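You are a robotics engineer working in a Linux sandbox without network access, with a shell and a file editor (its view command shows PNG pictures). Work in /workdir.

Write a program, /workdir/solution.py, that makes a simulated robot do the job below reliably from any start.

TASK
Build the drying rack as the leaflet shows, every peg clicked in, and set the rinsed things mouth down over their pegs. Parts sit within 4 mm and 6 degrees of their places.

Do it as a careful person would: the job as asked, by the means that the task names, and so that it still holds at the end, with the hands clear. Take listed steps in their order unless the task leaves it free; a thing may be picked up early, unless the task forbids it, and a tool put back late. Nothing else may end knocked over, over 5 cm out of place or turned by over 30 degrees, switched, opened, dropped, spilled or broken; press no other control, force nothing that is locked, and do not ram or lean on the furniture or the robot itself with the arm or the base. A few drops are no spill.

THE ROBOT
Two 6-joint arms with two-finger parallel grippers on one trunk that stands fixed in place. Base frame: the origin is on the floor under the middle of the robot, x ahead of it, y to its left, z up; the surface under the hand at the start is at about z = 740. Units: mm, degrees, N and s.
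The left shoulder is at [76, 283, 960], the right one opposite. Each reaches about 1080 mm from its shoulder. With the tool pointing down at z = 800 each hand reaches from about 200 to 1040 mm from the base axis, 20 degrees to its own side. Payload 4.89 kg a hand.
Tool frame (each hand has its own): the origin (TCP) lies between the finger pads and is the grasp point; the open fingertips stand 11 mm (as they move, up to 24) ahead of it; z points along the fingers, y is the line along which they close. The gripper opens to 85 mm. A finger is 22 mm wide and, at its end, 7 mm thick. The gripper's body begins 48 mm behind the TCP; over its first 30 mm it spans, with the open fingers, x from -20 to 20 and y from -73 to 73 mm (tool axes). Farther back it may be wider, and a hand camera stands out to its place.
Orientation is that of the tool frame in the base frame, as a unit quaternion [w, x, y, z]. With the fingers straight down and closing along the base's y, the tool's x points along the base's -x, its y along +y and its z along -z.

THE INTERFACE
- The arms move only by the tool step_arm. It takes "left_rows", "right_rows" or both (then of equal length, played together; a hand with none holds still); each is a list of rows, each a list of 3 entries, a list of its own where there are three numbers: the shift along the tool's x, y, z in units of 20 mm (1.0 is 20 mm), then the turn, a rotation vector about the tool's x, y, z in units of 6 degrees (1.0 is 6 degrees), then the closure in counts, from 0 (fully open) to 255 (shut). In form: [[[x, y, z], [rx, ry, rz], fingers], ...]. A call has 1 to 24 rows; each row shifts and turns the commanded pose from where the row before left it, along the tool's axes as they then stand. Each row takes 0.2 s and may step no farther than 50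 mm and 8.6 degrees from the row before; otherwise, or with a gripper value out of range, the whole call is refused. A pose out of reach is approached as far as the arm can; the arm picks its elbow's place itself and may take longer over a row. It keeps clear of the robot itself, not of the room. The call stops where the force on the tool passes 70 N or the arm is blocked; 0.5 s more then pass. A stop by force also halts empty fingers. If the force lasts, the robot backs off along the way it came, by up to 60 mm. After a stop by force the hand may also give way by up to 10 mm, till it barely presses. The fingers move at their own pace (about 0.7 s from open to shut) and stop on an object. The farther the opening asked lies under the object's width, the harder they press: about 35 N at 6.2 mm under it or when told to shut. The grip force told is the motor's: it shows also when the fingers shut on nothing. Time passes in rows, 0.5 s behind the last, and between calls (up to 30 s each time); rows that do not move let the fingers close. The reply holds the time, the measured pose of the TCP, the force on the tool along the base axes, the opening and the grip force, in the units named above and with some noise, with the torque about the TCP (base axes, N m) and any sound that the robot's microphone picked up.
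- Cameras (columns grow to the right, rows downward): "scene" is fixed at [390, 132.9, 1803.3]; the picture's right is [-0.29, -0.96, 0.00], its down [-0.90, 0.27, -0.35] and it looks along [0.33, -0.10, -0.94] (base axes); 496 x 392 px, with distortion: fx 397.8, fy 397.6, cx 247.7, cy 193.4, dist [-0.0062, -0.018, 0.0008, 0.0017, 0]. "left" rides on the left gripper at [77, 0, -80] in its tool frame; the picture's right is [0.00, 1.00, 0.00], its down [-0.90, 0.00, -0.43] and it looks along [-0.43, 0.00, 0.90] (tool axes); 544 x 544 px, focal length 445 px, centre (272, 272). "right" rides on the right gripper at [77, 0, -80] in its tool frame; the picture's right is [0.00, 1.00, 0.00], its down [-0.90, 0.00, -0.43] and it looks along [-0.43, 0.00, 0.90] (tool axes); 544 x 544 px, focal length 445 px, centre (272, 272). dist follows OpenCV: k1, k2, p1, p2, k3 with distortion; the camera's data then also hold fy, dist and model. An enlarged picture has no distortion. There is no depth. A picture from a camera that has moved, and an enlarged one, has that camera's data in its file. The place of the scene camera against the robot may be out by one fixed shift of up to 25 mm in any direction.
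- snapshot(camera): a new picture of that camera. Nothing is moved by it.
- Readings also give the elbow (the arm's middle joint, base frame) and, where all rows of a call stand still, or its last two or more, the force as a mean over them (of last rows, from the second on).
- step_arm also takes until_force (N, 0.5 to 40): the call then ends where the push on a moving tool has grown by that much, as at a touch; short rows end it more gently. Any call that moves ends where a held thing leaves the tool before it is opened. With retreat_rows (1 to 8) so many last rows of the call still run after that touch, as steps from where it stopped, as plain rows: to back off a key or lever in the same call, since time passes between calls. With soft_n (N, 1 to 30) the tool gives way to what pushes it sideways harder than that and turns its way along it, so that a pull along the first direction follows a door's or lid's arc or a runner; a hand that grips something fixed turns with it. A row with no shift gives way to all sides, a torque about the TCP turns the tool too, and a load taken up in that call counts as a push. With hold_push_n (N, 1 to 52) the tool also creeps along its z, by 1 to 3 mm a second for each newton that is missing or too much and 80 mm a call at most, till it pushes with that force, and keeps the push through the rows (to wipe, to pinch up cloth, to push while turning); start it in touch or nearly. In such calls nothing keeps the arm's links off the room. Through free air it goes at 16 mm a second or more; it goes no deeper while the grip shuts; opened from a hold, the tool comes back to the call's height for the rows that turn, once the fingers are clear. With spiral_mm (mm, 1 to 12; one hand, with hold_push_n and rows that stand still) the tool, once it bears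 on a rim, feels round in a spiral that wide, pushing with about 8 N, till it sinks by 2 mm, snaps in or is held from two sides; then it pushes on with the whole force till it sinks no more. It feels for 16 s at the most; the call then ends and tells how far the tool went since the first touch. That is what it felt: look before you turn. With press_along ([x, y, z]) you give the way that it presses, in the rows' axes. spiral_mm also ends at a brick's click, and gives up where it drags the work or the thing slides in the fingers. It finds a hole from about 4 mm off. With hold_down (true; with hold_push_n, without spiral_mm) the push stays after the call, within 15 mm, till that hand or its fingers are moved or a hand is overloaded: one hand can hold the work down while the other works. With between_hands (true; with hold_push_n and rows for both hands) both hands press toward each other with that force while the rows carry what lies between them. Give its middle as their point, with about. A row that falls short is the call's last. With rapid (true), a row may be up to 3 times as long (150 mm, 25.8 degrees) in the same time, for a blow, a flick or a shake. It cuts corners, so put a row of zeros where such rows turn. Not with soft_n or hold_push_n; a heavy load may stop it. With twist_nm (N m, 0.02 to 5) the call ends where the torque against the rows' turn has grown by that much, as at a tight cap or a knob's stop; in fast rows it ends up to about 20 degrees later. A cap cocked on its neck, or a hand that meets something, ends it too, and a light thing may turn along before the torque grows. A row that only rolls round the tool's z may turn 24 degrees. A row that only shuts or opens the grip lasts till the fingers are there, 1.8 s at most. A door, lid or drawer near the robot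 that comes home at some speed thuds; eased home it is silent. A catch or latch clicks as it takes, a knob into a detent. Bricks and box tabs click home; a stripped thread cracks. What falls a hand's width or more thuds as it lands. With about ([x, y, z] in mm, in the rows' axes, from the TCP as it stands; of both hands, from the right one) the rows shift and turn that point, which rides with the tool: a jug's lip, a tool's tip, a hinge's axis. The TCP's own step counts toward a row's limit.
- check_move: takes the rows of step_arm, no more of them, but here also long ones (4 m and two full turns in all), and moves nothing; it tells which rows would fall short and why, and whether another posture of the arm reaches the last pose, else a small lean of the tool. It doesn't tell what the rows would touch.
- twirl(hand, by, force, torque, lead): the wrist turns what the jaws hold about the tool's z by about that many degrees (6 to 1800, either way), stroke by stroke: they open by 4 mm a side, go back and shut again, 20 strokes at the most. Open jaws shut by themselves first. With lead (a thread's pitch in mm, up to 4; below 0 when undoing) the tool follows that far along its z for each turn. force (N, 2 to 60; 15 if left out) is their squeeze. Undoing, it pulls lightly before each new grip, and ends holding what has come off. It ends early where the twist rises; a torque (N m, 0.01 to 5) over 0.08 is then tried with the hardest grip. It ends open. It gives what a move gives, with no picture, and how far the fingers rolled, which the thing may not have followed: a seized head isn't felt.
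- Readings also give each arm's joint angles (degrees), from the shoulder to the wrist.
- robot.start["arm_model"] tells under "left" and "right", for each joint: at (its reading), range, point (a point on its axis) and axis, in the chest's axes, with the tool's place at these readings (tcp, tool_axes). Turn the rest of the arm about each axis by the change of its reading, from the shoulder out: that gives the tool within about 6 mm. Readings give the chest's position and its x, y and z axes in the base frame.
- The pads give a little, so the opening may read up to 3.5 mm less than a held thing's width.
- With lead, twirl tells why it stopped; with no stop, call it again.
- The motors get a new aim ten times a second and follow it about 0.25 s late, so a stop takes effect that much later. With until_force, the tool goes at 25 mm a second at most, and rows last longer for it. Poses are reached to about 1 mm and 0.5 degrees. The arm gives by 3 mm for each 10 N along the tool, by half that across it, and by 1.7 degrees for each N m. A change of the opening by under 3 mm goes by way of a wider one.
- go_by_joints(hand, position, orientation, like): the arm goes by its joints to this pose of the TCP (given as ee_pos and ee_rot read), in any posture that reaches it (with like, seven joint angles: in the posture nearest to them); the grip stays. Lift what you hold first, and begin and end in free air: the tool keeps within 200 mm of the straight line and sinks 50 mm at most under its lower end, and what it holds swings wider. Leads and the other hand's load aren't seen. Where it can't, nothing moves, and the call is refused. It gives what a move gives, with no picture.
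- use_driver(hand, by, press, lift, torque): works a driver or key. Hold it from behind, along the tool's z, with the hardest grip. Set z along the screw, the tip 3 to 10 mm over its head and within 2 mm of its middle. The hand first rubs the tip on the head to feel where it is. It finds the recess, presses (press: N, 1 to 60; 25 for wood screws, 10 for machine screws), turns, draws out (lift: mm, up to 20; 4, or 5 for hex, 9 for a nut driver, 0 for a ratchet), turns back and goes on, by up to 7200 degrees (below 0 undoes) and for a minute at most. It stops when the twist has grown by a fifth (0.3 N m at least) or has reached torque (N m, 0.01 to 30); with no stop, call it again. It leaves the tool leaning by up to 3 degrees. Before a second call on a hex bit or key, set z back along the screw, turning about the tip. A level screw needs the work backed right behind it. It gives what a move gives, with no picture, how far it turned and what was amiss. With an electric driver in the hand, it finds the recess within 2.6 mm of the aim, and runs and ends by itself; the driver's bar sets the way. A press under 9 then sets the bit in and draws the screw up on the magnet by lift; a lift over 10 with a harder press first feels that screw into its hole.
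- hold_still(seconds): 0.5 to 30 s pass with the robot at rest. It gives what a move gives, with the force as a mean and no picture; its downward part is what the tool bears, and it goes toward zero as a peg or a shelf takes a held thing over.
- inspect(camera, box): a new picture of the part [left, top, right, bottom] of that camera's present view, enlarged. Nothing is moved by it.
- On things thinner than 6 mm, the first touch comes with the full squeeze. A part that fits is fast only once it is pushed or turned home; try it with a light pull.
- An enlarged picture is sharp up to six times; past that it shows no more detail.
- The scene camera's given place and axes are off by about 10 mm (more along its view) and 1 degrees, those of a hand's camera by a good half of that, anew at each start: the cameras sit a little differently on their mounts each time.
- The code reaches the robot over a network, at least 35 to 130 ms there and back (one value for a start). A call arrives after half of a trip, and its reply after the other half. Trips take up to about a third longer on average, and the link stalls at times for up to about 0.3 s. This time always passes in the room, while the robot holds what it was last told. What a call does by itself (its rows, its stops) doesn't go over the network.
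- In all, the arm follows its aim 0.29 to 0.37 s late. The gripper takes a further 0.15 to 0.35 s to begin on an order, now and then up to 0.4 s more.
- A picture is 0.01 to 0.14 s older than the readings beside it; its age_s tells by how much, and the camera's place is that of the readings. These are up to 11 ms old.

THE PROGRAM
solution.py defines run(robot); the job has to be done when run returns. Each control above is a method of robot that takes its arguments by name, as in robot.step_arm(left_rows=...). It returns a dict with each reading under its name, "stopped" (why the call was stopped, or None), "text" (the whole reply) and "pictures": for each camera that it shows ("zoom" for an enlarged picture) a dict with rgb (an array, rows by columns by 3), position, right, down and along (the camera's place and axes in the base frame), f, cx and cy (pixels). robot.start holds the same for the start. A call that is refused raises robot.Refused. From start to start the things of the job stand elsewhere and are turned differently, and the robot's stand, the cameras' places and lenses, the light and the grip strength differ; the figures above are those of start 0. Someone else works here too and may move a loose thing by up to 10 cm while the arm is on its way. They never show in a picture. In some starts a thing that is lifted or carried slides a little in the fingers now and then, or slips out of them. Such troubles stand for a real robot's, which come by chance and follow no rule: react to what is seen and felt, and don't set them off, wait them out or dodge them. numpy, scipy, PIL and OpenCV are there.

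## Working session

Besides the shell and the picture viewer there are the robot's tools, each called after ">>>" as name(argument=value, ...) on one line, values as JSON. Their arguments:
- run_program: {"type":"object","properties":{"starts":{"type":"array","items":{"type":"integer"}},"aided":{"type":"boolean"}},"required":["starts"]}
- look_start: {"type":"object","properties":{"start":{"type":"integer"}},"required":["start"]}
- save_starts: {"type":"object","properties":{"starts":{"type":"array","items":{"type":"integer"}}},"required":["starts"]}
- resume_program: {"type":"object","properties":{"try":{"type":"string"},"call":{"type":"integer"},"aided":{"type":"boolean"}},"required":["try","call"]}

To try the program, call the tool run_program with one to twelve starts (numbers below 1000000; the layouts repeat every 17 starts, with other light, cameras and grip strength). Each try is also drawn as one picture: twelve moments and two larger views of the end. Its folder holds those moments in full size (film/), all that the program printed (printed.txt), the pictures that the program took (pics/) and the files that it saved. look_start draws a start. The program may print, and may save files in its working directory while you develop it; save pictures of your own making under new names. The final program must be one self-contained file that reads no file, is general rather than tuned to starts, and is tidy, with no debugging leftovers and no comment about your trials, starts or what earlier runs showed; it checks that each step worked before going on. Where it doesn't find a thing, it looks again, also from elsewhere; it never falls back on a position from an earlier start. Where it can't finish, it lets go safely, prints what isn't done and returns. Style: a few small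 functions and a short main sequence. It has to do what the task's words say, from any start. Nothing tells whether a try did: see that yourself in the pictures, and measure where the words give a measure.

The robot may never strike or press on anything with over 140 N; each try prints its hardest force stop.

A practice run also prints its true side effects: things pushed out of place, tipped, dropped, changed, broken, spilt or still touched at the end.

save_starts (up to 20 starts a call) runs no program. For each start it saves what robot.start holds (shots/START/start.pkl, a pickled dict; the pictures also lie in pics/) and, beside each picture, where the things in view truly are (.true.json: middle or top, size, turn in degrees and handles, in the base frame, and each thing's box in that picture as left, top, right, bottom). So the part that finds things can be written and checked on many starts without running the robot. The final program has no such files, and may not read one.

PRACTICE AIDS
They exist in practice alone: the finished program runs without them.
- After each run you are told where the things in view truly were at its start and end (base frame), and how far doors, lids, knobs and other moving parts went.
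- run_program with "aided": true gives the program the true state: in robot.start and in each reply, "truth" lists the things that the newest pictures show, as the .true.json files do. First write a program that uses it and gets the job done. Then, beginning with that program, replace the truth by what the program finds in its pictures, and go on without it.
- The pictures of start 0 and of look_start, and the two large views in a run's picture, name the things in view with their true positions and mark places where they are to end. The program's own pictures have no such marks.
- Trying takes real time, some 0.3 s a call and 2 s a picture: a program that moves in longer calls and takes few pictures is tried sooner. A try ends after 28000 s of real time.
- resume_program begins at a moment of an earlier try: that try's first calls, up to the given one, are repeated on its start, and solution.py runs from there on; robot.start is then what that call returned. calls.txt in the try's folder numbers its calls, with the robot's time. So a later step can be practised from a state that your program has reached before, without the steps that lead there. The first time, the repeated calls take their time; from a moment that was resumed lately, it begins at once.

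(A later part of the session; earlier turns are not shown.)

```bash
cd /workdir; cat dev/p1*.py
```

```text
"""Build the drying rack and set the rinsed things mouth down over its pegs.

Lengths are in mm and angles in degrees. A pose is a pair (position, rotation matrix) in the base frame.
"""
from contextlib import suppress
from dataclasses import dataclass
from functools import lru_cache
from itertools import combinations, pairwise, product

import cv2
import numpy as np
from scipy.optimize import least_squares
from scipy.spatial.transform import Rotation

X, Y, Z = np.eye(3)
TABLE = 740.0
OPEN = 86.5
DOWN = np.diag([-1.0, 1.0, -1.0])


class Trouble(Exception):
    """A step did not work out."""


# ---------------------------------------------------------------- geometry

def unit(v):
    return v / np.maximum(np.linalg.norm(v, axis=-1, keepdims=True), 1e-9)


def turn(axis, degrees=1.0):
    return Rotation.from_rotvec(np.asarray(axis, float) * degrees, degrees=True).as_matrix()


def angle(a, b):
    return np.degrees(np.arccos(np.clip(unit(a) @ unit(b), -1, 1)))


def gap_xy(a, b):
    return np.hypot(*(np.asarray(a)[:2] - np.asarray(b)[:2]))


def yaw_of(pose):
    return np.degrees(np.arctan2(pose[1][1, 0], pose[1][0, 0]))


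def frame(axis):
    """A rotation whose z is the axis and whose y is level."""
    y = np.cross(Z, axis)
    y = unit(y) if np.linalg.norm(y) > 1e-6 else Y
    return np.column_stack([np.cross(y, axis), y, axis])


def aligned(rotation, axis):
    """The rotation, tipped the shortest way to bring its z onto the axis."""
    return turn(unit(np.cross(rotation[:, 2], axis)), angle(rotation[:, 2], axis)) @ rotation


def place(pose, points):
    return pose[0] + np.asarray(points, float) @ pose[1].T


def chain(a, b):
    return place(a, b[0]), a[1] @ b[1]


def inverse(pose):
    return -pose[0] @ pose[1], pose[1].T


def shifted(pose, by):
    return pose[0] + by, pose[1]


def backed(pose, distance):
    return shifted(pose, -distance * pose[1][:, 2])


def rolled(pose, degrees):
    return pose[0], pose[1] @ turn(Z, degrees)


def nudged(pose, step):
    """The pose after a shift (step[:3]) and a turn (step[3:]) along its own axes."""
    return chain(pose, (step[:3], turn(step[3:])))


# ---------------------------------------------------------------- arms

UPPER_ARM, FOREARM, WRIST_OFFSET, WRIST_LINK, TOOL_LENGTH = 425, 392, 134, 100, 242
CAMERA = np.array([77, 0, -80.0]), np.column_stack([Y, (-0.903, 0, -0.43), (-0.43, 0, 0.903)])


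def counts(gap):
    return int(np.clip((OPEN - gap) / 0.342, 0, 255))


def tip_reach(gap):
    """How far the fingertips stand ahead of the TCP at this opening."""
    return np.interp(gap, [0, 11, 31, 52, 70, 85], [24, 24.3, 23.5, 20.5, 16.3, 11])


class Arm:
    """One arm: its kinematics, its camera's correction and the thing that it holds, in the tool's frame."""

    def __init__(self, robot, name):
        self.robot, self.name, self.side = robot, name, 1 if name == "left" else -1
        self.base = np.add(robot.start["chest position"], robot.start["arm_model"][name]["point"][0])
        self.reply, self.gap, self.held = robot.start, OPEN, None
        self.lens, self.balance = np.zeros(6), np.ones(3, np.float32)

    def read(self, key):
        return np.array(self.reply[f"{self.name}_{key}"], float)

    @property
    def pose(self):
        return self.read("ee_pos"), Rotation.from_quat(np.roll(self.read("ee_rot"), -1)).as_matrix()

    @property
    def grips(self):
        """Whether something keeps the fingers from closing as far as they were told to."""
        return self.read("finger_gap") > self.gap + 2 and self.read("finger_force") > 3

    def bearing(self, point):
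        return np.degrees(np.arctan2(point[1] - self.base[1], point[0] - self.base[0]))

    def posture(self, pose):
        """Heading, pitch, swing and roll of the wrist; the room to the nearest joint limit; the places of the wrist's joints."""
        along = pose[1][:, 2]
        v = pose[0] - TOOL_LENGTH * along - self.base
        heading = np.arctan2(v[1], v[0]) + self.side * np.arcsin(min(1, WRIST_OFFSET / np.hypot(v[0], v[1])))
        c, s = np.cos(heading), np.sin(heading)
        ahead, aside = along[0] * c + along[1] * s, along[1] * c - along[0] * s
        pitch = np.arctan2(-ahead, -along[2])
        link = np.array([c * np.cos(pitch), s * np.cos(pitch), -np.sin(pitch)])
        out, up = v[0] * c + v[1] * s - WRIST_LINK * np.cos(pitch), v[2] - WRIST_LINK * link[2]
        span = (out ** 2 + up ** 2 - UPPER_ARM ** 2 - FOREARM ** 2) / (2 * UPPER_ARM * FOREARM)
        elbow = np.arccos(min(max(span, -1), 1))
        shoulder = np.arctan2(out, up) - np.arctan2(FOREARM * np.sin(elbow), UPPER_ARM + FOREARM * np.cos(elbow))
        roll = np.arctan2(-link @ pose[1][:, 1], -link @ pose[1][:, 0])
        wrist = np.degrees([heading, pitch, np.arcsin(min(max(aside, -1), 1)), roll])
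        elbow, bend = np.degrees([elbow, shoulder + elbow - pitch])
        margin = min(elbow - 14, 150 - elbow, bend + 55, 262 - bend, 72 - abs(wrist[2]), 172 - abs(wrist[3]))
        return wrist, margin, self.base + [v, v - WRIST_LINK * link, (out * c, out * s, up)]

    def path(self, waypoints, stride):
        """Poses on straight lines through the waypoints, the wrist's joints turning evenly."""
        poses = []
        for start, end in pairwise(waypoints):
            a, b = self.posture(start)[0], self.posture(end)[0]
            n = int(max(np.linalg.norm(end[0] - start[0]) / stride, np.abs(b - a).sum() / 8.2)) + 1
            poses += [(start[0] + (end[0] - start[0]) * t, orientation(a + (b - a) * t)) for t in np.arange(1, n + 1) / n]
        return poses

    def move(self, *waypoints, stride=45.0, **options):
        """Runs through the waypoints. Returns why the move stopped early, if it did."""
        poses = self.path((self.pose, *waypoints), stride)
        for i in range(0, len(poses), 24):
            steps = [chain(inverse(a), b) for a, b in zip([poses[i - 1] if i else self.pose] + poses[i:], poses[i:i + 24])]
            rows = [[(shift / 20).tolist(), (Rotation.from_matrix(rotation).as_rotvec(degrees=True) / 6).tolist(), counts(self.gap)]
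                    for shift, rotation in steps]
            if stopped := self.step(rows, **options):
                return stopped
        return None

    def step(self, rows, **options):
        self.reply = self.robot.step_arm(**{f"{self.name}_rows": rows}, **options)
        return self.reply["stopped"] or ("out of reach" if "out of reach" in self.reply["text"] else None)

    def go(self, *waypoints, **options):
        """A move that has to get to its end."""
        if stopped := self.move(*waypoints, **options):
            raise Trouble(stopped)

    def creep(self, pose, points=(24 * Z,), within=0.5, **options):
        """Closes in on a pose by short moves, till these points of the tool are in place or the move is stopped."""
        for _ in range(4 + int(np.linalg.norm(pose[0] - self.pose[0]) / 9)):
            way = pose[0] - self.pose[0]
            if np.linalg.norm((place(pose, points) - place(self.pose, points)) * (1, 1, 0.5), axis=1).max() < within:
                break
            if stopped := self.move((self.pose[0] + unit(way) * min(9, np.linalg.norm(way)), pose[1]), **options):
                return stopped
        return None

    def stay(self, rows=1, **options):
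        return self.step([[[0, 0, 0], [0, 0, 0], counts(self.gap)]] * rows, **options)

    def fingers(self, gap):
        """Sets the opening and returns the one reached."""
        self.gap = gap
        self.stay()
        return float(self.read("finger_gap"))

    def look(self, at=None, radius=None):
        """A picture of the hand's camera: the whole view, or enlarged round a point."""
        if at is None:
            return View(self.robot.snapshot(camera=self.name)["pictures"][self.name], self)
        x, y, depth = place(inverse(nudged(chain(self.pose, CAMERA), self.lens)), at)
        half = int(np.clip(445 * radius / depth, 46, 272))
        u, v = np.clip(272 + 445 * np.array([x, y]) / depth, half, 544 - half).astype(int).tolist()
        return View(self.robot.inspect(camera=self.name, box=[u - half, v - half, u + half, v + half])["pictures"]["zoom"], self)

    def viewpoint(self, target, distance, yaw=0, lean=0, swing=0, across=0, down=0):
        """The tool pose from which the camera sees the target, or a point beside it, in the middle of its view."""
        rotation = orientation([self.bearing(target) + self.side * yaw, lean, self.side * swing, 0])
        return target - rotation @ place(CAMERA, (-self.side * across, -down, distance)), rotation


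def orientation(wrist):
    heading, pitch, swing, roll = wrist
    return Rotation.from_euler("ZYX", [heading, pitch, swing], degrees=True).as_matrix() @ turn(Z, roll) @ DOWN


# ---------------------------------------------------------------- pictures

class View:
    """A picture of a hand's camera, with the camera's place as corrected."""

    def __init__(self, picture, arm):
        self.raw, self.balance, self.size = picture["rgb"], arm.balance, np.array(picture["rgb"].shape[1::-1])
        self.f, self.centre = picture["f"], np.array([picture["cx"], picture["cy"]]) - 0.5
        axes = np.column_stack([picture["right"], picture["down"], picture["along"]])
        self.stated = np.array(picture["position"], float), Rotation.from_matrix(axes).as_matrix()
        self.pose = nudged(self.stated, arm.lens)

    @property
    def rgb(self):
        return cv2.GaussianBlur(np.float32(self.raw), (0, 0), 0.6) * self.balance

    @property
    def gray(self):
        return self.rgb @ np.full(3, 1 / 3, np.float32) + 1

    def pixels(self, points, pose=None):
        position, axes = pose or self.pose
        local = (points - position) @ axes
        return self.centre + self.f * local[..., :2] / np.maximum(local[..., 2:], 1)

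    def shows(self, points):
        pixels = self.pixels(points)
        return np.all((pixels > 2) & (pixels < self.size - 3), axis=-1)

    def sample(self, image, points):
        """The values of an image of this view at these points; 0 where they do not show."""
        u, v = np.clip(self.pixels(points), 0, self.size - 1).astype(int).T
        return (image[v, u].T * self.shows(points)).T

    def rays(self, pixels):
        flat = (np.asarray(pixels, float) - self.centre) / self.f
        return unit(np.concatenate([flat, np.ones_like(flat[..., :1])], axis=-1) @ self.pose[1].T)

    def on_level(self, pixels, z):
        rays = self.rays(pixels)
        return self.pose[0] + rays * (z - self.pose[0][2]) / np.minimum(rays[..., 2:], -1e-3)

    def scale(self, point):
        """Pixels for one mm at this point."""
        return self.f / max((point - self.pose[0]) @ self.pose[1][:, 2], 1)


def blobs(mask, least=6):
    """The pixel coordinates of each connected patch."""
    count, labels, stats, _ = cv2.connectedComponentsWithStats(mask.astype(np.uint8))
    for i in range(1, count):
        left, top, width, height, area = stats[i]
        if area >= least:
            yield np.argwhere(labels[top:top + height, left:left + width] == i)[:, ::-1] + [left, top]


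# ---------------------------------------------------------------- the deck

DECK_TOP = TABLE + 20
SLOTS = np.array([(side * (40 + 12 * i), 7, 0) for side in (-1, 1) for i in range(7)], float)
HOLES = np.array([(-90, 44, 0), (-30, 44, 0), (30, 44, 0), (90, 44, 0), (-80, -40, 0), (0, -40, 0), (80, -40, 0)], float)
FIN = np.array([0, 6, 22.0])


def deck_marks(view, z):
    """The pixels of the middles of dark slots and of round holes in a pale surface at this height."""
    gray, size = view.gray, int(14 * view.f / (view.pose[0][2] - z)) | 1
    paper = cv2.morphologyEx(gray, cv2.MORPH_CLOSE, np.ones((size, size), np.uint8))
    ink = 1 - gray / paper
    slots, holes = [], []
    for pixels in blobs((ink > 0.3) & (paper > 70)):
        if pixels.min() < 2 or np.any(pixels > view.size - 3):
            continue
        points = view.on_level(pixels, z)
        narrow, long = np.sqrt(12 * np.abs(np.linalg.eigvalsh(np.cov(points[:, :2].T))))
        middle = view.pixels(np.average(points, axis=0, weights=ink[pixels[:, 1], pixels[:, 0]]))
        if 22.5 < long < 30 and 1.5 < narrow < 5.5:
            slots.append(middle)
        elif 4 < narrow and long < 10:
            holes.append(middle)
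    return np.reshape(slots, (-1, 2)), np.reshape(holes, (-1, 2))


def distances(a, b):
    return np.linalg.norm(a[:, None] - b[None], axis=2)


def spot_deck(view, z=DECK_TOP):
    """The rough pose of the deck from its slots and holes in one picture, or None."""
    marks = deck_marks(view, z)
    best, pose = 0, None
    if len(marks[0]) < 6 or len(marks[1]) < 2:
        return None
    for level in z + np.arange(-12, 13, 4):
        slots, holes = (view.on_level(pixels, level) for pixels in marks)
        for i, j in np.argwhere(abs(distances(slots, slots) - 48) < 1.5):
            rotation = turn(Z, np.degrees(np.arctan2(*(slots[j] - slots[i])[1::-1])))
            for slot in SLOTS:
                guess = slots[i] - rotation @ slot, rotation
                slot_hits = np.clip(1.1 - distances(place(guess, SLOTS), slots).min(axis=1) / 5, 0, 1).sum()
                hole_hits = np.clip(1.5 - distances(place(guess, HOLES), holes).min(axis=1) / 6, 0, 1).sum()
                if slot_hits > 5 and hole_hits > 1.5 and slot_hits + hole_hits > best:
                    best, pose = slot_hits + hole_hits, guess
    return pose


def match_slots(view, deck):
    """The slots that show near where this deck pose has them: their deck coordinates and pixels."""
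    pixels = deck_marks(view, deck[0][2])[0]
    apart = distances(view.on_level(pixels, deck[0][2]), place(deck, SLOTS))
    near = apart.min(axis=1) < 4
    return SLOTS[apart.argmin(axis=1)[near]], pixels[near]


def calibrate(arm, views):
    """Corrects the place and the colours of the arm's camera from several pictures of the deck. Returns the deck's pose."""
    seen = [(view, deck) for view in views if (deck := spot_deck(view))]
    if len(seen) < 4:
        raise Trouble("the deck shows in too few pictures")
    matches = [(view, *match_slots(view, deck)) for view, deck in seen]

    def misses(x):
        deck = nudged(seen[0][1], x[6:])
        parts = [(view.pixels(place(deck, slots), nudged(view.stated, x[:6])) - pixels).ravel() for view, slots, pixels in matches]
        return np.concatenate(parts + [x[:3] / 100, x[3:6] / 10, x[9:10]])

    fit = least_squares(misses, least_squares(misses, np.zeros(12)).x, loss="cauchy", f_scale=0.5)
    if np.median(abs(fit.fun)) > 0.6:
        raise Trouble("the pictures of the deck disagree")
    beside = [view.sample(view.rgb, place(deck, SLOTS - 25 * Y)) for view, deck in seen]
    white = np.median(unit(np.vstack(beside)), axis=0)
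    arm.lens, arm.balance = fit.x[:6], arm.balance / white * white.mean()
    return nudged(seen[0][1], fit.x[6:])
```

```bash
cd /workdir; cat dev/p2.py
```

```text
# ---------------------------------------------------------------- shapes and how they are fitted to pictures

RANDOM = np.random.default_rng(0)
DOUBT = 0.15


def circle(centre, radius, step=3.0):
    """Points on a level circle, each with the piece of the line that it stands for."""
    n = max(6, int(2 * np.pi * radius / step))
    out = np.array([[np.cos(a), np.sin(a), 0] for a in np.arange(n) * 2 * np.pi / n])
    return np.hstack([centre + radius * out, np.cross(Z, out) * 2 * np.pi * radius / n])


def stroke(a, b, step):
    """The same for a straight line."""
    a, b = np.array(a, float), np.array(b, float)
    n = max(1, round(np.linalg.norm(b - a) / step))
    return np.array([[*(a + (b - a) * (i + 0.5) / n), *((b - a) / n)] for i in range(n)])


def rectangle(centre, half_x, half_y, step=8.0):
    corners = np.add(centre, [(-half_x, -half_y, 0), (half_x, -half_y, 0), (half_x, half_y, 0), (-half_x, half_y, 0)])
    return np.vstack([stroke(a, b, step) for a, b in zip(corners, np.roll(corners, 1, axis=0))])


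def grid(low, high, step):
    return np.mgrid[low[0]:high[0] + 0.01:step, low[1]:high[1] + 0.01:step].reshape(2, -1).T


def slab(centre, half_x, half_y):
    return np.pad(grid((-half_x, -half_y), (half_x, half_y), 1.0), ((0, 0), (0, 1))) + centre


def tray_skin(half_x, half_y, rim):
    points = slab(4 * Z, half_x, half_y)
    points[(abs(points[:, 0]) > half_x - 4.5) | (abs(points[:, 1]) > half_y - 4.5), 2] = rim
    return points


class Shape:
    """A fixture: the edges that show in a picture, and points on its upper side."""

    colour = None

    def __init__(self, edges, skin):
        self.edges, self.skin = np.pad(np.vstack(edges), ((0, 0), (0, 1))).T.astype(np.float32), np.vstack(skin)

    def outline(self, eyes):
        """The edges as seen from each of these places, and the turn that brings them into the shape's own axes."""
        return self.edges[None], np.eye(3)


class Kind:
    """A round thing. Its profile of (height, radius) runs from the foot, the end that goes down onto the deck.

    Its own z runs from its middle to its head. rests are the tilts at which it stays put, the likeliest first, and leans
    those at which it may be propped up. plain is its usual score in a close picture, colour its hue and least saturation
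    (None for clear things), and rings are further lines round it; those of a hollow thing show through it. The fingers are
    told to close to `squeeze` under its width.
    """

    def __init__(self, name, profile, rests, plain, colour=None, leans=(), rings=(), squeeze=11, hollow=False):
        self.name, self.rests, self.tilts, self.plain, self.colour = name, rests, rests + leans, plain, colour
        self.length, self.squeeze, self.hollow = profile[-1][0], squeeze, hollow
        self.profile = np.array(profile) - [self.length / 2, 0]
        self.rings = np.vstack([circle((s - self.length / 2) * Z, r, 2.5) for s, r in [*profile, *rings]])
        line = np.vstack([stroke(a, b, 1.2)[:, :2] for a, b in pairwise([self.profile[0] * [1, 0], *self.profile, self.profile[-1] * [1, 0]])])
        self.skin = np.vstack([circle(s * Z, r, 1.2)[:, :3] for s, r in line])
        looks = [self.seen_from(turn(Y, tilt) @ Z * 280) for tilt in range(0, 181, 2)]
        most = max(map(len, looks))
        self.looks = np.float32([np.pad(look, ((0, most - len(look)), (0, 0))).T for look in looks])

    def radius(self, heights):
        return np.interp(heights, *self.profile.T, left=-1, right=-1)

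    def blocks(self, points, sight, reach):
        """Whether the lines of sight through these points meet the thing within this range."""
        x, y, z = (points + sight * np.arange(*reach, 0.7)[:, None, None]).T
        return np.any(np.hypot(x, y) < self.radius(z) - 0.2, axis=1)

    def seen_from(self, eye):
        """The edges that show from this place in the xz plane, each with its side against the background, if any."""
        s, r, rise, flare = np.vstack([stroke(a, b, 2.5) for a, b in pairwise(self.profile) if b[0] > a[0]]).T
        c = (r + flare / rise * (eye[2] - s)) / max(eye[0], 1e-3)
        n = np.sqrt(np.clip(1 - c * c, 0, 1))
        sides = np.column_stack([r * c, r * n, s, flare * c, flare * n, rise])[n > 0]
        edges = np.vstack([self.rings, sides, sides * [1, -1, 1, 1, -1, 1]])
        if not self.hollow:
            edges = edges[~self.blocks(edges[:, :3], unit(eye - edges[:, :3]), (0.7, 70))]
        points, sight = edges[:, :3], unit(eye - edges[:, :3])
        across = np.cross(sight, edges[:, 3:])
        left, right = (self.blocks(points + side * unit(across), sight, (-70, 70)) for side in (0.9, -0.9))
        overlap = np.exp(-(distances(sight, sight) * 280 / 1.5) ** 2) * (unit(across) @ unit(across).T) ** 2
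        steps = edges[:, 3:] / np.maximum(1, overlap @ np.linalg.norm(across, axis=1) / 2.7)[:, None]
        return np.column_stack([points, steps, 1.0 * left - right])

    def outline(self, eyes):
        tilts = np.degrees(np.arccos(unit(eyes)[:, 2]))
        return self.looks[np.rint(tilts / 2).astype(int)], turn(np.degrees(np.arctan2(eyes[:, 1:2], eyes[:, :1])) * Z)

    def depth(self, axis):
        """How far it reaches below its middle."""
        return np.max(self.profile @ [-axis[2], np.hypot(axis[0], axis[1])])


TALL_PEG = Kind("tall peg", [(0, 4), (8, 4), (8, 11), (12, 11), (12, 6.3), (54, 6.3), (59, 4.3), (62, 1.5)],
                (0, 95), 110, (220, 0.5), leans=(35, 66))
SHORT_PEG = Kind("short peg", [(0, 4), (8, 4), (8, 7.5), (11, 7.5), (11, 6.3), (24, 6.3), (29, 4.3), (32, 1.5)],
                 (0, 95), 48, (24, 0.55), leans=(35, 66))
FUNNEL = Kind("funnel", [(0, 25.5), (4, 25.5), (34, 6), (56, 5)], (0, 110), 160, (47, 0.55))
POT = Kind("pot", [(0, 16), (36, 16)], (180, 0, 90), 120, (344, 0.24), rings=[(0, 14)])
CUP = Kind("cup", [(0, 20.5), (42, 16)], (180, 0, 96), 240, squeeze=6.5, hollow=True,
           rings=[(10.5, 19.4), (17.3, 18.6), (24.2, 17.9), (31.2, 17.1), (40.5, 15.3)])
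CUP_FROM_AFAR = Kind("cup", [(0, 20.5), (42, 16)], (180, 0, 96), 125, hollow=True, rings=[(40.5, 15.3)])
BOTTLE = Kind("bottle", [(0, 9.2), (15, 9.2), (15, 11), (17.3, 11), (19, 10), (26, 17), (78.5, 17), (79.5, 15.5)], (180, 0, 90), 180,
              rings=[(0, 7.6), (37.6, 17), (39, 17), (40.5, 17), (50.8, 17), (52.3, 17), (53.6, 17)])


SLOPE = np.array([0, 0.5, 0.866])
LEAFLET = Shape([stroke((x, 0, 3), (x, 0, 3) + 280 * SLOPE, 20) for x in (-210, -201, -101, 0, 101, 201, 210)]
                + [stroke((-210, 0, 3) + up * SLOPE, (210, 0, 3) + up * SLOPE, 20) for up in (0, 7, 140)],
                [(x, y, min(4 + 1.732 * y, 265)) for x, y in grid((-210, 0), (210, 195), 1.0)])
DECK = Shape([rectangle(0 * Z, 123, 73)] + [rectangle(slot, 1.5, 13, 4) for slot in SLOTS],
             [slab(0 * Z, 123, 73), slab(FIN, 22, 4), slab(-4 * Z, 129, 79)])
PLAIN_TRAY = Shape([rectangle(11 * Z, 114, 129, 16)], [tray_skin(114, 129, 12)])
BAR_TRAY = Shape([rectangle(11 * Z, 139, 129, 16), rectangle((0, 90, 18), 131, 18, 16)],
                 [tray_skin(139, 129, 12), slab((0, 90, 18), 131, 18)])


def stain(view, colour):
    """How much each pixel has of this colour, from 0 to 1."""
    hue, saturation, value = cv2.split(cv2.cvtColor(view.rgb, cv2.COLOR_RGB2HSV))
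    off = abs((hue - colour[0] + 180) % 360 - 180)
    return np.clip((14 - off) / 4, 0, 1) * np.clip(saturation / colour[1] * 1.6 - 0.6, 0, 1) * np.clip(value / 12 - 1, 0, 1)


def packed(field):
    return np.uint8(np.clip(field * 64 + 128.5, 0, 255))


def unpacked(field):
    return np.float32(field) / 64 - 2


@lru_cache(maxsize=100)
def edge_field(view, colour, shrink):
    """For each pixel, in bytes: the strength and doubled direction of the edge near it, then the slope of the colour's patch."""
    if shrink > 1:
        return packed(cv2.GaussianBlur(unpacked(edge_field(view, colour, shrink // 2)), (0, 0), 1.7)[::2, ::2] * 1.75)
    if colour:
        patch = cv2.GaussianBlur(stain(view, colour), (0, 0), 1)
        edges = unpacked(edge_field(view, None, 1)) * cv2.dilate(patch, np.ones((5, 5)))[..., None]
        return packed(np.dstack([edges * 0.5, *(2 * slope for slope in np.gradient(patch))]))
    gx, gy = (cv2.Scharr(np.sqrt(view.rgb + 8), -1, *order, scale=1 / 32) for order in ((1, 0), (0, 1)))
    energy = (gx * gx + gy * gy).sum(axis=2)
    field = np.dstack([(gy * gy - gx * gx).sum(axis=2), -2 * (gx * gy).sum(axis=2)])
    nearby = cv2.dilate(energy, np.ones((5, 5))) + 5 * np.median(energy) + 1e-4
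    return packed(cv2.GaussianBlur(field / nearby[..., None], (0, 0), 1) * 1.6)


def explained(shape, view, positions, rotations, blur):
    """For each of many poses, the length of the shape's outline that lies on edges in the picture, less some of the rest."""
    outline, spin = shape.outline(np.einsum("ni,nij->nj", view.pose[0] - positions, rotations))
    axes = np.float32(view.pose[1].T @ rotations @ spin)
    x, y, depth = (axes @ outline[:, :3] + np.float32((positions - view.pose[0]) @ view.pose[1])[..., None]).transpose(1, 0, 2)
    dx, dy, dz = (axes @ outline[:, 3:6]).transpose(1, 0, 2)
    x, y = x / np.maximum(depth, 1), y / np.maximum(depth, 1)
    dx, dy = dx - x * dz, dy - y * dz
    shrink = 2 ** round(np.log2(np.clip(blur * view.scale(positions.mean(axis=0)), 1, 32)))
    f, cx, cy = np.float32([view.f, *view.centre]) / shrink
    found = unpacked(cv2.remap(edge_field(view, shape.colour, shrink), x * f + cx, y * f + cy, cv2.INTER_LINEAR, borderValue=[128] * 4))
    length = np.sqrt(dx * dx + dy * dy) + 1e-6
    score = (found[..., 0] * (dx * dx - dy * dy) + found[..., 1] * 2 * dx * dy) / length - DOUBT * length
    if shape.colour:
        score += outline[:, 6] * (found[..., 3] * dy - found[..., 2] * dx)
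    return score.sum(axis=1)


def refine(shape, views, pose, spread, blurs=(1.8, 0.9, 0.45, 0.25)):
    """Searches round a pose, by steps of about this spread along and about its own axes, for the best fit."""
    mean, scatter = np.zeros(6), np.eye(6)
    for blur in np.repeat(blurs, 8):
        trials = mean + RANDOM.standard_normal((200, 6)) @ scatter
        steps = trials * spread
        positions, rotations = place(pose, steps[:, :3]), pose[1] @ turn(steps[:, 3:])
        scores = sum(explained(shape, view, positions, rotations, blur) for view in views)
        best = trials[np.argsort(scores)[-40:]] - mean
        mean, scatter = mean + best.mean(axis=0), np.linalg.cholesky(0.6 * best.T @ best / 40 + 0.4 * scatter.T @ scatter).T
    return nudged(pose, mean * spread)


def support(shape, views, positions, rotation, blur):
    """The length of outline found for each of these places, as a mean of the two pictures that show the most of it."""
    scores = np.zeros((len(views) + 2, len(positions)))
    for view, row in zip(views, scores):
        shown = np.flatnonzero(view.shows(positions))
        for part in np.array_split(shown, len(shown) // 500 + 1) if len(shown) else ():
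            row[part] = explained(shape, view, positions[part], np.tile(rotation, (len(part), 1, 1)), blur)
    return np.sqrt(np.sort(scores, axis=0)[-2:].prod(axis=0))


@dataclass(eq=False)
class Thing:
    kind: Kind
    pose: tuple

    @property
    def axis(self):
        return self.pose[1][:, 2]

    @property
    def skin(self):
        return place(self.pose, self.kind.skin)

    @property
    def bottom(self):
        return self.pose[0][2] - self.kind.depth(self.axis)

    def covers(self, point, view):
        """Whether the point lies behind, in or before the thing in this picture."""
        eye, point = place(inverse(self.pose), [view.pose[0], point])
        return self.kind.blocks(point, unit(eye - point), (-120, 120))[0]

    def rated(self, views):
        """How well the pictures bear the thing out; about 1 for close ones."""
        return support(self.kind, views, self.pose[0][None], self.pose[1], 0.5)[0] / self.kind.plain


def facing(views, point, most):
    """The pictures that show the point nearest to their middle."""
    return sorted((view for view in views if view.shows(point)), key=lambda view: angle(point - view.pose[0], view.pose[1][:, 2]))[:most]


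def measure(kind, views, pose):
    """Fits a thing that is near this pose. An upright one is taken to stand plumb unless it clearly leans."""
    views = facing(views, pose[0], 5)
    thing = Thing(kind, refine(kind, views, pose, np.array([2, 2, 2, 7, 7, 0])) if views else pose)
    if views and abs(thing.axis[2]) > 0.96:
        guess = thing.pose[0], aligned(pose[1], Z * np.sign(thing.axis[2]))
        plumb = Thing(kind, refine(kind, views, guess, np.array([1, 1, 1, 0, 0, 0]), (0.45, 0.25)))
        return plumb if 1.08 * plumb.rated(views) > thing.rated(views) else thing
    return thing


def likely_spots(kind, views, spots):
    """Those of the spots where two pictures show the thing's colour or, for glass, any edges."""
    return spots[sum(view.sample(signs(view, kind.colour), spots) for view in views) >= 2]


@lru_cache(maxsize=24)
def signs(view, colour):
    if colour:
        return stain(view, colour) > 0.5
    return cv2.GaussianBlur(np.linalg.norm(unpacked(edge_field(view, None, 1)), axis=2), (0, 0), view.f / 40) > 0.11


def find(kind, views, area, count, tilts, step):
    """The best matches for a kind of thing that rests at one of these tilts near one of an area's points on the ground."""
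    guesses = []
    for tilt, floor in product(tilts, TABLE + np.array([2, 11, 19]) if kind.colour else [area[:, 2:]]):
        spots = likely_spots(kind, views, area * (X + Y) + (floor + kind.depth(turn(Y, tilt) @ Z)) * Z)
        for heading in range(0, 360, 20) if tilt % 180 else [0]:
            rotation = frame(turn(Z, heading) @ turn(Y, tilt) @ Z)
            scores = support(kind, views, spots, rotation, step / 2)
            guesses += [(scores[i], spots[i], rotation) for i in np.argsort(-scores)[:60]]
    chosen = []
    for _, spot, rotation in sorted(guesses, key=lambda guess: -guess[0]):
        near = [other for other in chosen if gap_xy(spot, other[0]) < kind.length / 3]
        if len(near) < 3 and len(chosen) < 3 * count + 3 and all(angle(rotation[:, 2], other[1][:, 2]) > 50 for other in near):
            chosen.append((spot, rotation))
    things = [measure(kind, views, pose) for pose in chosen]
    return sorted((thing for thing in things if -5 < thing.bottom - TABLE < 28), key=lambda thing: -thing.rated(views))


def candidates(kind, views, area, count, first):
    """What may be things of this kind in pictures from high up. Glass is sought in other ways than upright only if need be."""
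    yield from first
    for tilts in [kind.tilts] if kind.colour else [kind.tilts[:1], kind.tilts[1:]]:
        yield from find(CUP_FROM_AFAR if kind is CUP else kind, views, area, count, tilts, 4)


def locate(shape, views, area, headings, z=TABLE):
    """The pose of a fixture that stands level in this area."""
    spots, guesses = np.column_stack([area, np.full(len(area), z)]), []
    if not len(area):
        raise Trouble("a tray does not show")
    for rotation in turn(Z, np.array(headings)[:, None]):
        scores = np.zeros(len(spots))
        for view in views:
            near = np.flatnonzero(np.linalg.norm(spots - view.on_level(view.centre, TABLE), axis=1) < 330)
            if len(near):
                scores[near] += explained(shape, view, spots[near], np.tile(rotation, (len(near), 1, 1)), 6).clip(0)
        guesses.append((scores.max(), spots[scores.argmax()], rotation))
    fits = [refine(shape, facing(views, spot, 6) or views, (spot, rotation), np.array([4, 4, 0, 0, 0, 2]), (4, 2, 0.5))
            for _, spot, rotation in sorted(guesses, key=lambda guess: -guess[0])[:4]]
    fit = max(fits, key=lambda fit: sum(explained(shape, view, fit[0][None], fit[1][None], 1)[0].clip(0) for view in views))
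    return refine(shape, views, fit, np.array([1, 1, 0, 0, 0, 0.5]), (1, 0.5))


def dark_spots(views, area):
    """The spots of the area where most pictures show something dark on the table."""
    spots = np.column_stack([area, np.full(len(area), TABLE)])
    return area[sum(view.sample(np.sign(0.55 * np.percentile(view.gray, 90) - cv2.blur(view.gray, (91, 91))), spots) for view in views) > 0]


def spot_drip_tray(view):
    """The pose of the largest teal patch, and whether it has the drip tray's size. None if there is no large one."""
    teal = cv2.morphologyEx(np.uint8(stain(view, (180, 0.25)) > 0.5), cv2.MORPH_OPEN, np.ones((7, 7)))
    pixels = max(blobs(teal, 6000), key=len, default=None)
    if pixels is None:
        return None
    middle, size, degrees = cv2.minAreaRect(np.float32(view.on_level(pixels, TABLE + 15)[:, :2]))
    pose = np.array([*middle, TABLE]), turn(Z, degrees + 90 * (size[0] < size[1]))
    return pose, np.allclose(sorted(size), (157, 257), atol=4.5)
```

```bash
cd /workdir; cat dev/p3.py
```

```text
# ---------------------------------------------------------------- room for the hands

def block(x, y, z, step):
    """Points on the faces of a box in the tool's frame, and on its mirror image."""
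    axes = [np.linspace(low, high, int((high - low) / step) + 2) for low, high in (x, y, z)]
    points = np.stack(np.meshgrid(*axes), axis=-1).reshape(-1, 3)
    points = points[np.any((points == points.min(axis=0)) | (points == points.max(axis=0)), axis=1)]
    return np.vstack([points, points * [1, -1, 1]])


@lru_cache
def hand(width, gap):
    """Points round the hand as it comes in along its z with this opening and closes to this width."""
    tip = tip_reach(width)
    return np.vstack([block((-11, 11), (width / 2, gap / 2 + 7.5), (tip - 19, tip + 0.8), 3),
                      block((-13.5, 13.5), (width / 2, gap / 2 + 22), (tip - 35, tip - 18), 5),
                      block((-20, 20), (0, gap / 2 + 36), (-45, tip - 34), 7),
                      block((-22, 22), (0, 75), (-130, -38), 10), block((-40, 40), (0, 44), (-150, -60), 12),
                      block((56, 98), (0, 21), (-170, -55), 12), block((-64, -38), (0, 20), (-170, -85), 12),
                      block((-48, 48), (0, 48), (-240, -150), 16)])


JOINT_BALL = np.vstack([circle(-z * Z, r, 25)[:, :3] for z, r in ((0, 62), (40, 55), (65, 25))])


class Ground:
    """The heights, in tenths of a mm, of all that stands on the table, with each thing widened by a series of margins."""

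    CORNER, SIZE, WIDENINGS, CLEAR = np.array([150, -850]), (1050, 1650), (0, 1, 1, 2, 4, 6), 7

    def __init__(self, skins):
        points, heights = np.vstack(skins), np.full(self.SIZE, 10 * TABLE, np.int16)
        np.maximum.at(heights, self.cells(points), np.int16(10 * points[:, 2]))
        heights = cv2.morphologyEx(heights, cv2.MORPH_CLOSE, np.ones((3, 3)))
        self.maps = [cv2.erode(heights, cv2.getStructuringElement(cv2.MORPH_CROSS, (3, 3))) - 20]
        for radius in self.WIDENINGS:
            heights = cv2.dilate(heights, cv2.getStructuringElement(cv2.MORPH_ELLIPSE, (2 * radius + 1,) * 2))
            self.maps.append(heights)

    def cells(self, points):
        return tuple(np.clip(np.rint(points[:, :2] - self.CORNER).astype(int), 0, np.subtract(self.SIZE, 1)).T)

    def height(self, points):
        return self.maps[2][self.cells(points)] / 10

    def room(self, points):
        """How many of the margins the points keep: 0 if they hit something, 1 if they may brush it, up to CLEAR."""
        cells, levels = self.cells(points), 10 * points[:, 2]
        return next((i for i, heights in enumerate(self.maps) if np.any(heights[cells] > levels)), len(self.maps))

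    def room_for(self, arm, poses, shape):
        """The least room for the hand and the wrist at these poses; 0 if one is out of reach."""
        postures = [arm.posture(pose) for pose in poses]
        if min(margin for _, margin, _ in postures) < 0:
            return 0
        balls = [joint + JOINT_BALL for _, _, joints in postures for joint in joints]
        return self.room(np.vstack([place(pose, shape) for pose in poses] + balls))


# ---------------------------------------------------------------- grips

@dataclass(frozen=True, eq=False)
class Grip:
    """The tool's pose in a thing's frame, the thing's width there, and how far this grip falls behind the best."""
    pose: tuple
    width: float
    cost: float


def across(kind, width, slants, heights, bites):
    """Grips across the axis. The tool slants away from the head; its tips go `bite` past the axis at `height` over the foot."""
    for slant, (i, height), (j, bite) in product(slants, enumerate(heights), enumerate(bites)):
        rotation = turn(Y, slant) @ DOWN
        position = (height - kind.length / 2) * Z + rotation[:, 2] * (bite - tip_reach(width))
        yield Grip((position, rotation), width, abs((slant + 45) % 90 - 45) / 4 + i + 4 * j)


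def askew(kind, width, heights, bites):
    """Grips from the side, for which the bite counts from the corner of the pads."""
    for slant in (90, -90, 75, -75, 105, -105, 60, -60, 120, -120):
        cos, sin = abs(turn(Z, slant)[0, :2])
        yield from across(kind, width, [slant], heights, (np.array(bites) - 11 * cos) / sin)


def endwise(kind):
    """Grips from end to end, if need be with the edge or the corner of the pads."""
    for offset, bite, dip, skew in product((0, 4, -4, 7, -7, 9, -9), (4.5, 3, 1.5), (0, 5, -5), (0, 8, -8)):
        rotation = turn(X, 90) @ DOWN @ turn((dip, 0, skew))
        head = np.array([offset, kind.length / 2, tip_reach(kind.length) - bite])
        foot = head - kind.length * rotation[2]
        inside = min(11 - abs(offset), bite, 12.5 - abs(foot[0]), tip_reach(kind.length) + 1.5 - foot[2])
        if inside > 1:
            yield Grip((kind.length / 2 * Z - rotation @ head, rotation), kind.length, 34 - 5 * inside + (abs(dip) + abs(skew)) / 4)


SIDEWAYS = 90, -90
SETTING = {TALL_PEG: [*across(TALL_PEG, 12.5, (0, 15, -15, 30, -30), [50], [11])],
           SHORT_PEG: [*across(SHORT_PEG, 12.5, (0, 15, -15, 28, -28), [23], [8.5])],
           FUNNEL: [*across(FUNNEL, 11.5, (0, 15, -15), [47], [10])],
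           POT: [*across(POT, 32, [0], [27], [11])],
           CUP: [*across(CUP, 37, [0], [30], [11])],
           BOTTLE: [*across(BOTTLE, 33.5, (0, 15, -15, 30, -30), [69], [11])]}
PASSING = {TALL_PEG: [*across(TALL_PEG, 12.5, SIDEWAYS, [24.5], (7, 4.5))],
           SHORT_PEG: [*across(SHORT_PEG, 8, SIDEWAYS, [-4.7], (4.5, 3))],
           FUNNEL: [*across(FUNNEL, 51, SIDEWAYS, [-4], (12, 6))],
           POT: [*across(POT, 32, (180, 165, -165), [6], [11]), *across(POT, 32, SIDEWAYS, [1], [11])],
           CUP: [*across(CUP, 41, (180, 165, -165), [7], [11]), *across(CUP, 41, SIDEWAYS, [3], [12])],
           BOTTLE: [*across(BOTTLE, 33.5, (180, 165, -165), [30], [11]), *across(BOTTLE, 33.5, SIDEWAYS, [38], (12, 6))]}
SHIFTING = {TALL_PEG: [*askew(TALL_PEG, 12.5, (38, 28, 47, 55), (7, 4.5, 3)), *endwise(TALL_PEG)],
            SHORT_PEG: [*askew(SHORT_PEG, 14, (22, 14, 28), (4.5, 2.5)), *endwise(SHORT_PEG)],
            FUNNEL: [*askew(FUNNEL, 11.5, [48], (5, 3))],
            POT: [*askew(POT, 32, [18], (10, 5)), *endwise(POT)],
            CUP: [*askew(CUP, 39, [18], (10, 5)), *endwise(CUP)],
            BOTTLE: [*askew(BOTTLE, 33.5, (50, 40, 66), (10, 5))]}


# ---------------------------------------------------------------- planning

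HOVER, LIFT = 80, 125
ROOM_WORTH = (-np.inf, -75, -55, -25, -8, 0, 5, 8)
SLACKS = ((18, 0), (10, 4), (5, 10))


@dataclass
class Stance:
    """A pose in which an arm grips or lets go, with the opening to use."""
    worth: float = -np.inf
    arm: Arm = None
    pose: tuple = None
    grip: Grip = None
    gap: float = None


def best(stances):
    return max(stances, key=lambda stance: stance.worth, default=Stance())


def stance_at(arm, ground, pose, grip):
    tilt = angle(pose[1][:, 2], -Z)
    if tilt > 55:
        return Stance()
    wrist, margin, _ = arm.posture(pose)
    margin = min(margin, arm.posture(backed(pose, HOVER))[1], arm.posture(shifted(pose, LIFT * Z))[1])
    if margin < 3:
        return Stance()
    worth = 0.4 * min(margin, 25) - 0.25 * tilt - 0.02 * abs(wrist[3]) - 0.01 * max(0, -arm.side * pose[0][1]) - grip.cost
    return best(Stance(worth - cost + ROOM_WORTH[ground.room_for(arm, [pose], hand(grip.width, grip.width + slack))],
                       arm, pose, grip, grip.width + slack) for slack, cost in SLACKS)


def best_stance(arm, ground, pose, grips, step=10):
    """The best way for the arm to hold a round thing at this pose."""
    pose = pose[0], frame(pose[1][:, 2])
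    return best(stance_at(arm, ground, chain(rolled(pose, roll), grip.pose), grip) for grip in grips for roll in range(0, 360, step))


def plan(arms, ground, thing, goal):
    """How to pick the thing up, and how to set it at its goal. The second is None if it must be shifted first."""
    routes = []
    for arm, other in (arms, arms[::-1]):
        setting = {grip: best_stance(arm, ground, goal, [grip]) for grip in SETTING[thing.kind]}
        routes += [(best_stance(arm, ground, thing.pose, [grip]), put, 0) for grip, put in setting.items()]
        routes += [(best_stance(other, ground, thing.pose, PASSING[thing.kind]), best(setting.values()), 12)]
    pick, put, cost = max(routes, key=lambda route: route[0].worth + route[1].worth - route[2])
    if pick.worth < -15 or put.worth == -np.inf:
        grips = SETTING[thing.kind] + PASSING[thing.kind] + SHIFTING[thing.kind]
        shift = best(best_stance(arm, ground, thing.pose, grips, 5) for arm in arms)
        if shift.worth > pick.worth + 15 or put.worth == -np.inf:
            pick, put = shift, None
    if pick.worth == -np.inf:
        raise Trouble(f"there is no room to grip the {thing.kind.name}")
    return pick, put


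def plan_meeting(giver, taker, ground, grip):
    """The thing's pose for the handover, and how far round it from the giver the taker grips."""
    giving = inverse(giver.held.pose)
    rolls = (90, 270) if giving[1][2, 2] > 0.7 else (0,) if giving[0][0] > 0 else (180,)
    options = []
    for x, y, z, bearing, tilt in product((460, 560, 660), (-120, 0, 120), (900, 1000), range(-60, 61, 20), (45, 65, 85)):
        axis = turn(Z, 90 * taker.side + bearing) @ turn(Y, tilt) @ Z
        for spin in range(0, 360, 45):
            pose = rolled((np.array([x, y, z], float), frame(axis)), spin)
            wrist, margin, joints = giver.posture(chain(pose, giving))
            for roll in rolls if margin > 8 else ():
                near, far = (taker.posture(backed(chain(rolled(pose, roll), grip.pose), back)) for back in (0, HOVER))
                if distances(joints, near[2]).min() > 300:
                    worth = min(margin, near[1], far[1], 30) - 0.02 * (abs(wrist[3]) + abs(near[0][3])) - 0.05 * z
                    options.append((worth, pose, roll))
    for _, pose, roll in sorted(options, key=lambda option: -option[0]):
        grasps = {giver: chain(pose, giving), taker: chain(rolled(pose, roll), grip.pose)}
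        if all(ground.room_for(arm, [shifted(backed(grasp, back), -25 * Z) for back in (0, HOVER)], hand(0, OPEN)) == Ground.CLEAR
               for arm, grasp in grasps.items()):
            return pose, roll
    raise Trouble("there is no room to pass the thing from hand to hand")


def plan_views(arm, ground, target):
    """Two poses, well apart, from which the arm's camera sees the target close up."""
    options = []
    for distance, yaw, lean, swing in product((235, 290), range(-90, 91, 30), (0, -20, 20), (0, -20, 20)):
        pose = arm.viewpoint(target, distance, yaw, lean, swing)
        sight = place(pose, CAMERA[0]) - target
        ray = target + np.linspace(0.1, 1, 60)[:, None] * sight
        if place(pose, hand(0, OPEN))[:, 2].min() > TABLE + 108 and ground.room_for(arm, [shifted(pose, -10 * Z)], hand(0, OPEN)) == Ground.CLEAR:
            cost = distance / 10 + abs(yaw) / 15 + (abs(lean) + abs(swing)) / 8 + 8 * (Ground.CLEAR - ground.room(ray))
            options.append((cost + max(0, 10 - arm.posture(pose)[1]), sight, pose))
    if len(options) < 2:
        raise Trouble("there is no room for a close look")
    pair = min(combinations(options, 2), key=lambda pair: pair[0][0] + pair[1][0] - min(angle(pair[0][1], pair[1][1]), 45))
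    return sorted((pose for _, _, pose in pair), key=lambda pose: np.linalg.norm(pose[1] - arm.pose[1]))


def possible_ways(arm, shape, goal):
    """Ways up, across and down to above the goal: straight, drawn in toward the robot, or by way of the arm's own side."""
    for level, limit in ((120, 650), (170, 650), (240, 560)):
        up, down = (shifted(pose, max(0, TABLE + level - place(pose, shape)[:, 2].min()) * Z) for pose in (arm.pose, goal))
        yield [up, down]
        yield [up, *(shifted(pose, (limit - pose[0][0]) * X) for pose in (up, down) if pose[0][0] > limit), down]
        yield [up, (np.array([450, 300 * arm.side, max(up[0][2], down[0][2])]), DOWN), down]


def plan_way(arm, ground, goal):
    """Waypoints that take the hand over all that stands on the table to the goal."""
    shape = np.vstack([hand(0, OPEN)[::2]] + ([arm.held.skin[::10]] if arm.held else []))
    most, chosen = 1, None
    for way in possible_ways(arm, shape, goal):
        if most < Ground.CLEAR and (room := ground.room_for(arm, [shifted(pose, -10 * Z) for pose in arm.path(way, 20)], shape)) > most:
            most, chosen = room, way
    if not chosen:
        raise Trouble("there is no free way for the arm")
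    return chosen + [goal]


def plan_rest(arm, ground):
    """A pose in which the arm can leave what it holds on a free patch of the table."""
    kind = arm.held.kind
    spots = np.pad(grid((420, -300), (620, 300), 20), ((0, 0), (0, 1)))
    rings = np.vstack([circle(0 * Z, radius, 6)[:, :3] for radius in range(5, 110, 5)])
    free = [np.linalg.norm(rings[ground.height(spot + rings) > TABLE], axis=1).min(initial=110) for spot in spots]
    spot = spots[np.argmax(free - 0.03 * abs(spots[:, 1] - 100 * arm.side))]
    grip, stances = Grip(inverse(arm.held.pose), float(arm.read("finger_gap")) // 1, 0), []
    for tilt, bearing in product(kind.rests, range(0, 360, 45)):
        axis = turn(Z, bearing) @ turn(Y, tilt) @ Z
        stances.append(best_stance(arm, ground, (spot + (TABLE + 3 + kind.depth(axis)) * Z, frame(axis)), [grip]))
    if best(stances).worth == -np.inf:
        raise Trouble(f"there is no room to put the {kind.name} down")
    return best(stances)
```

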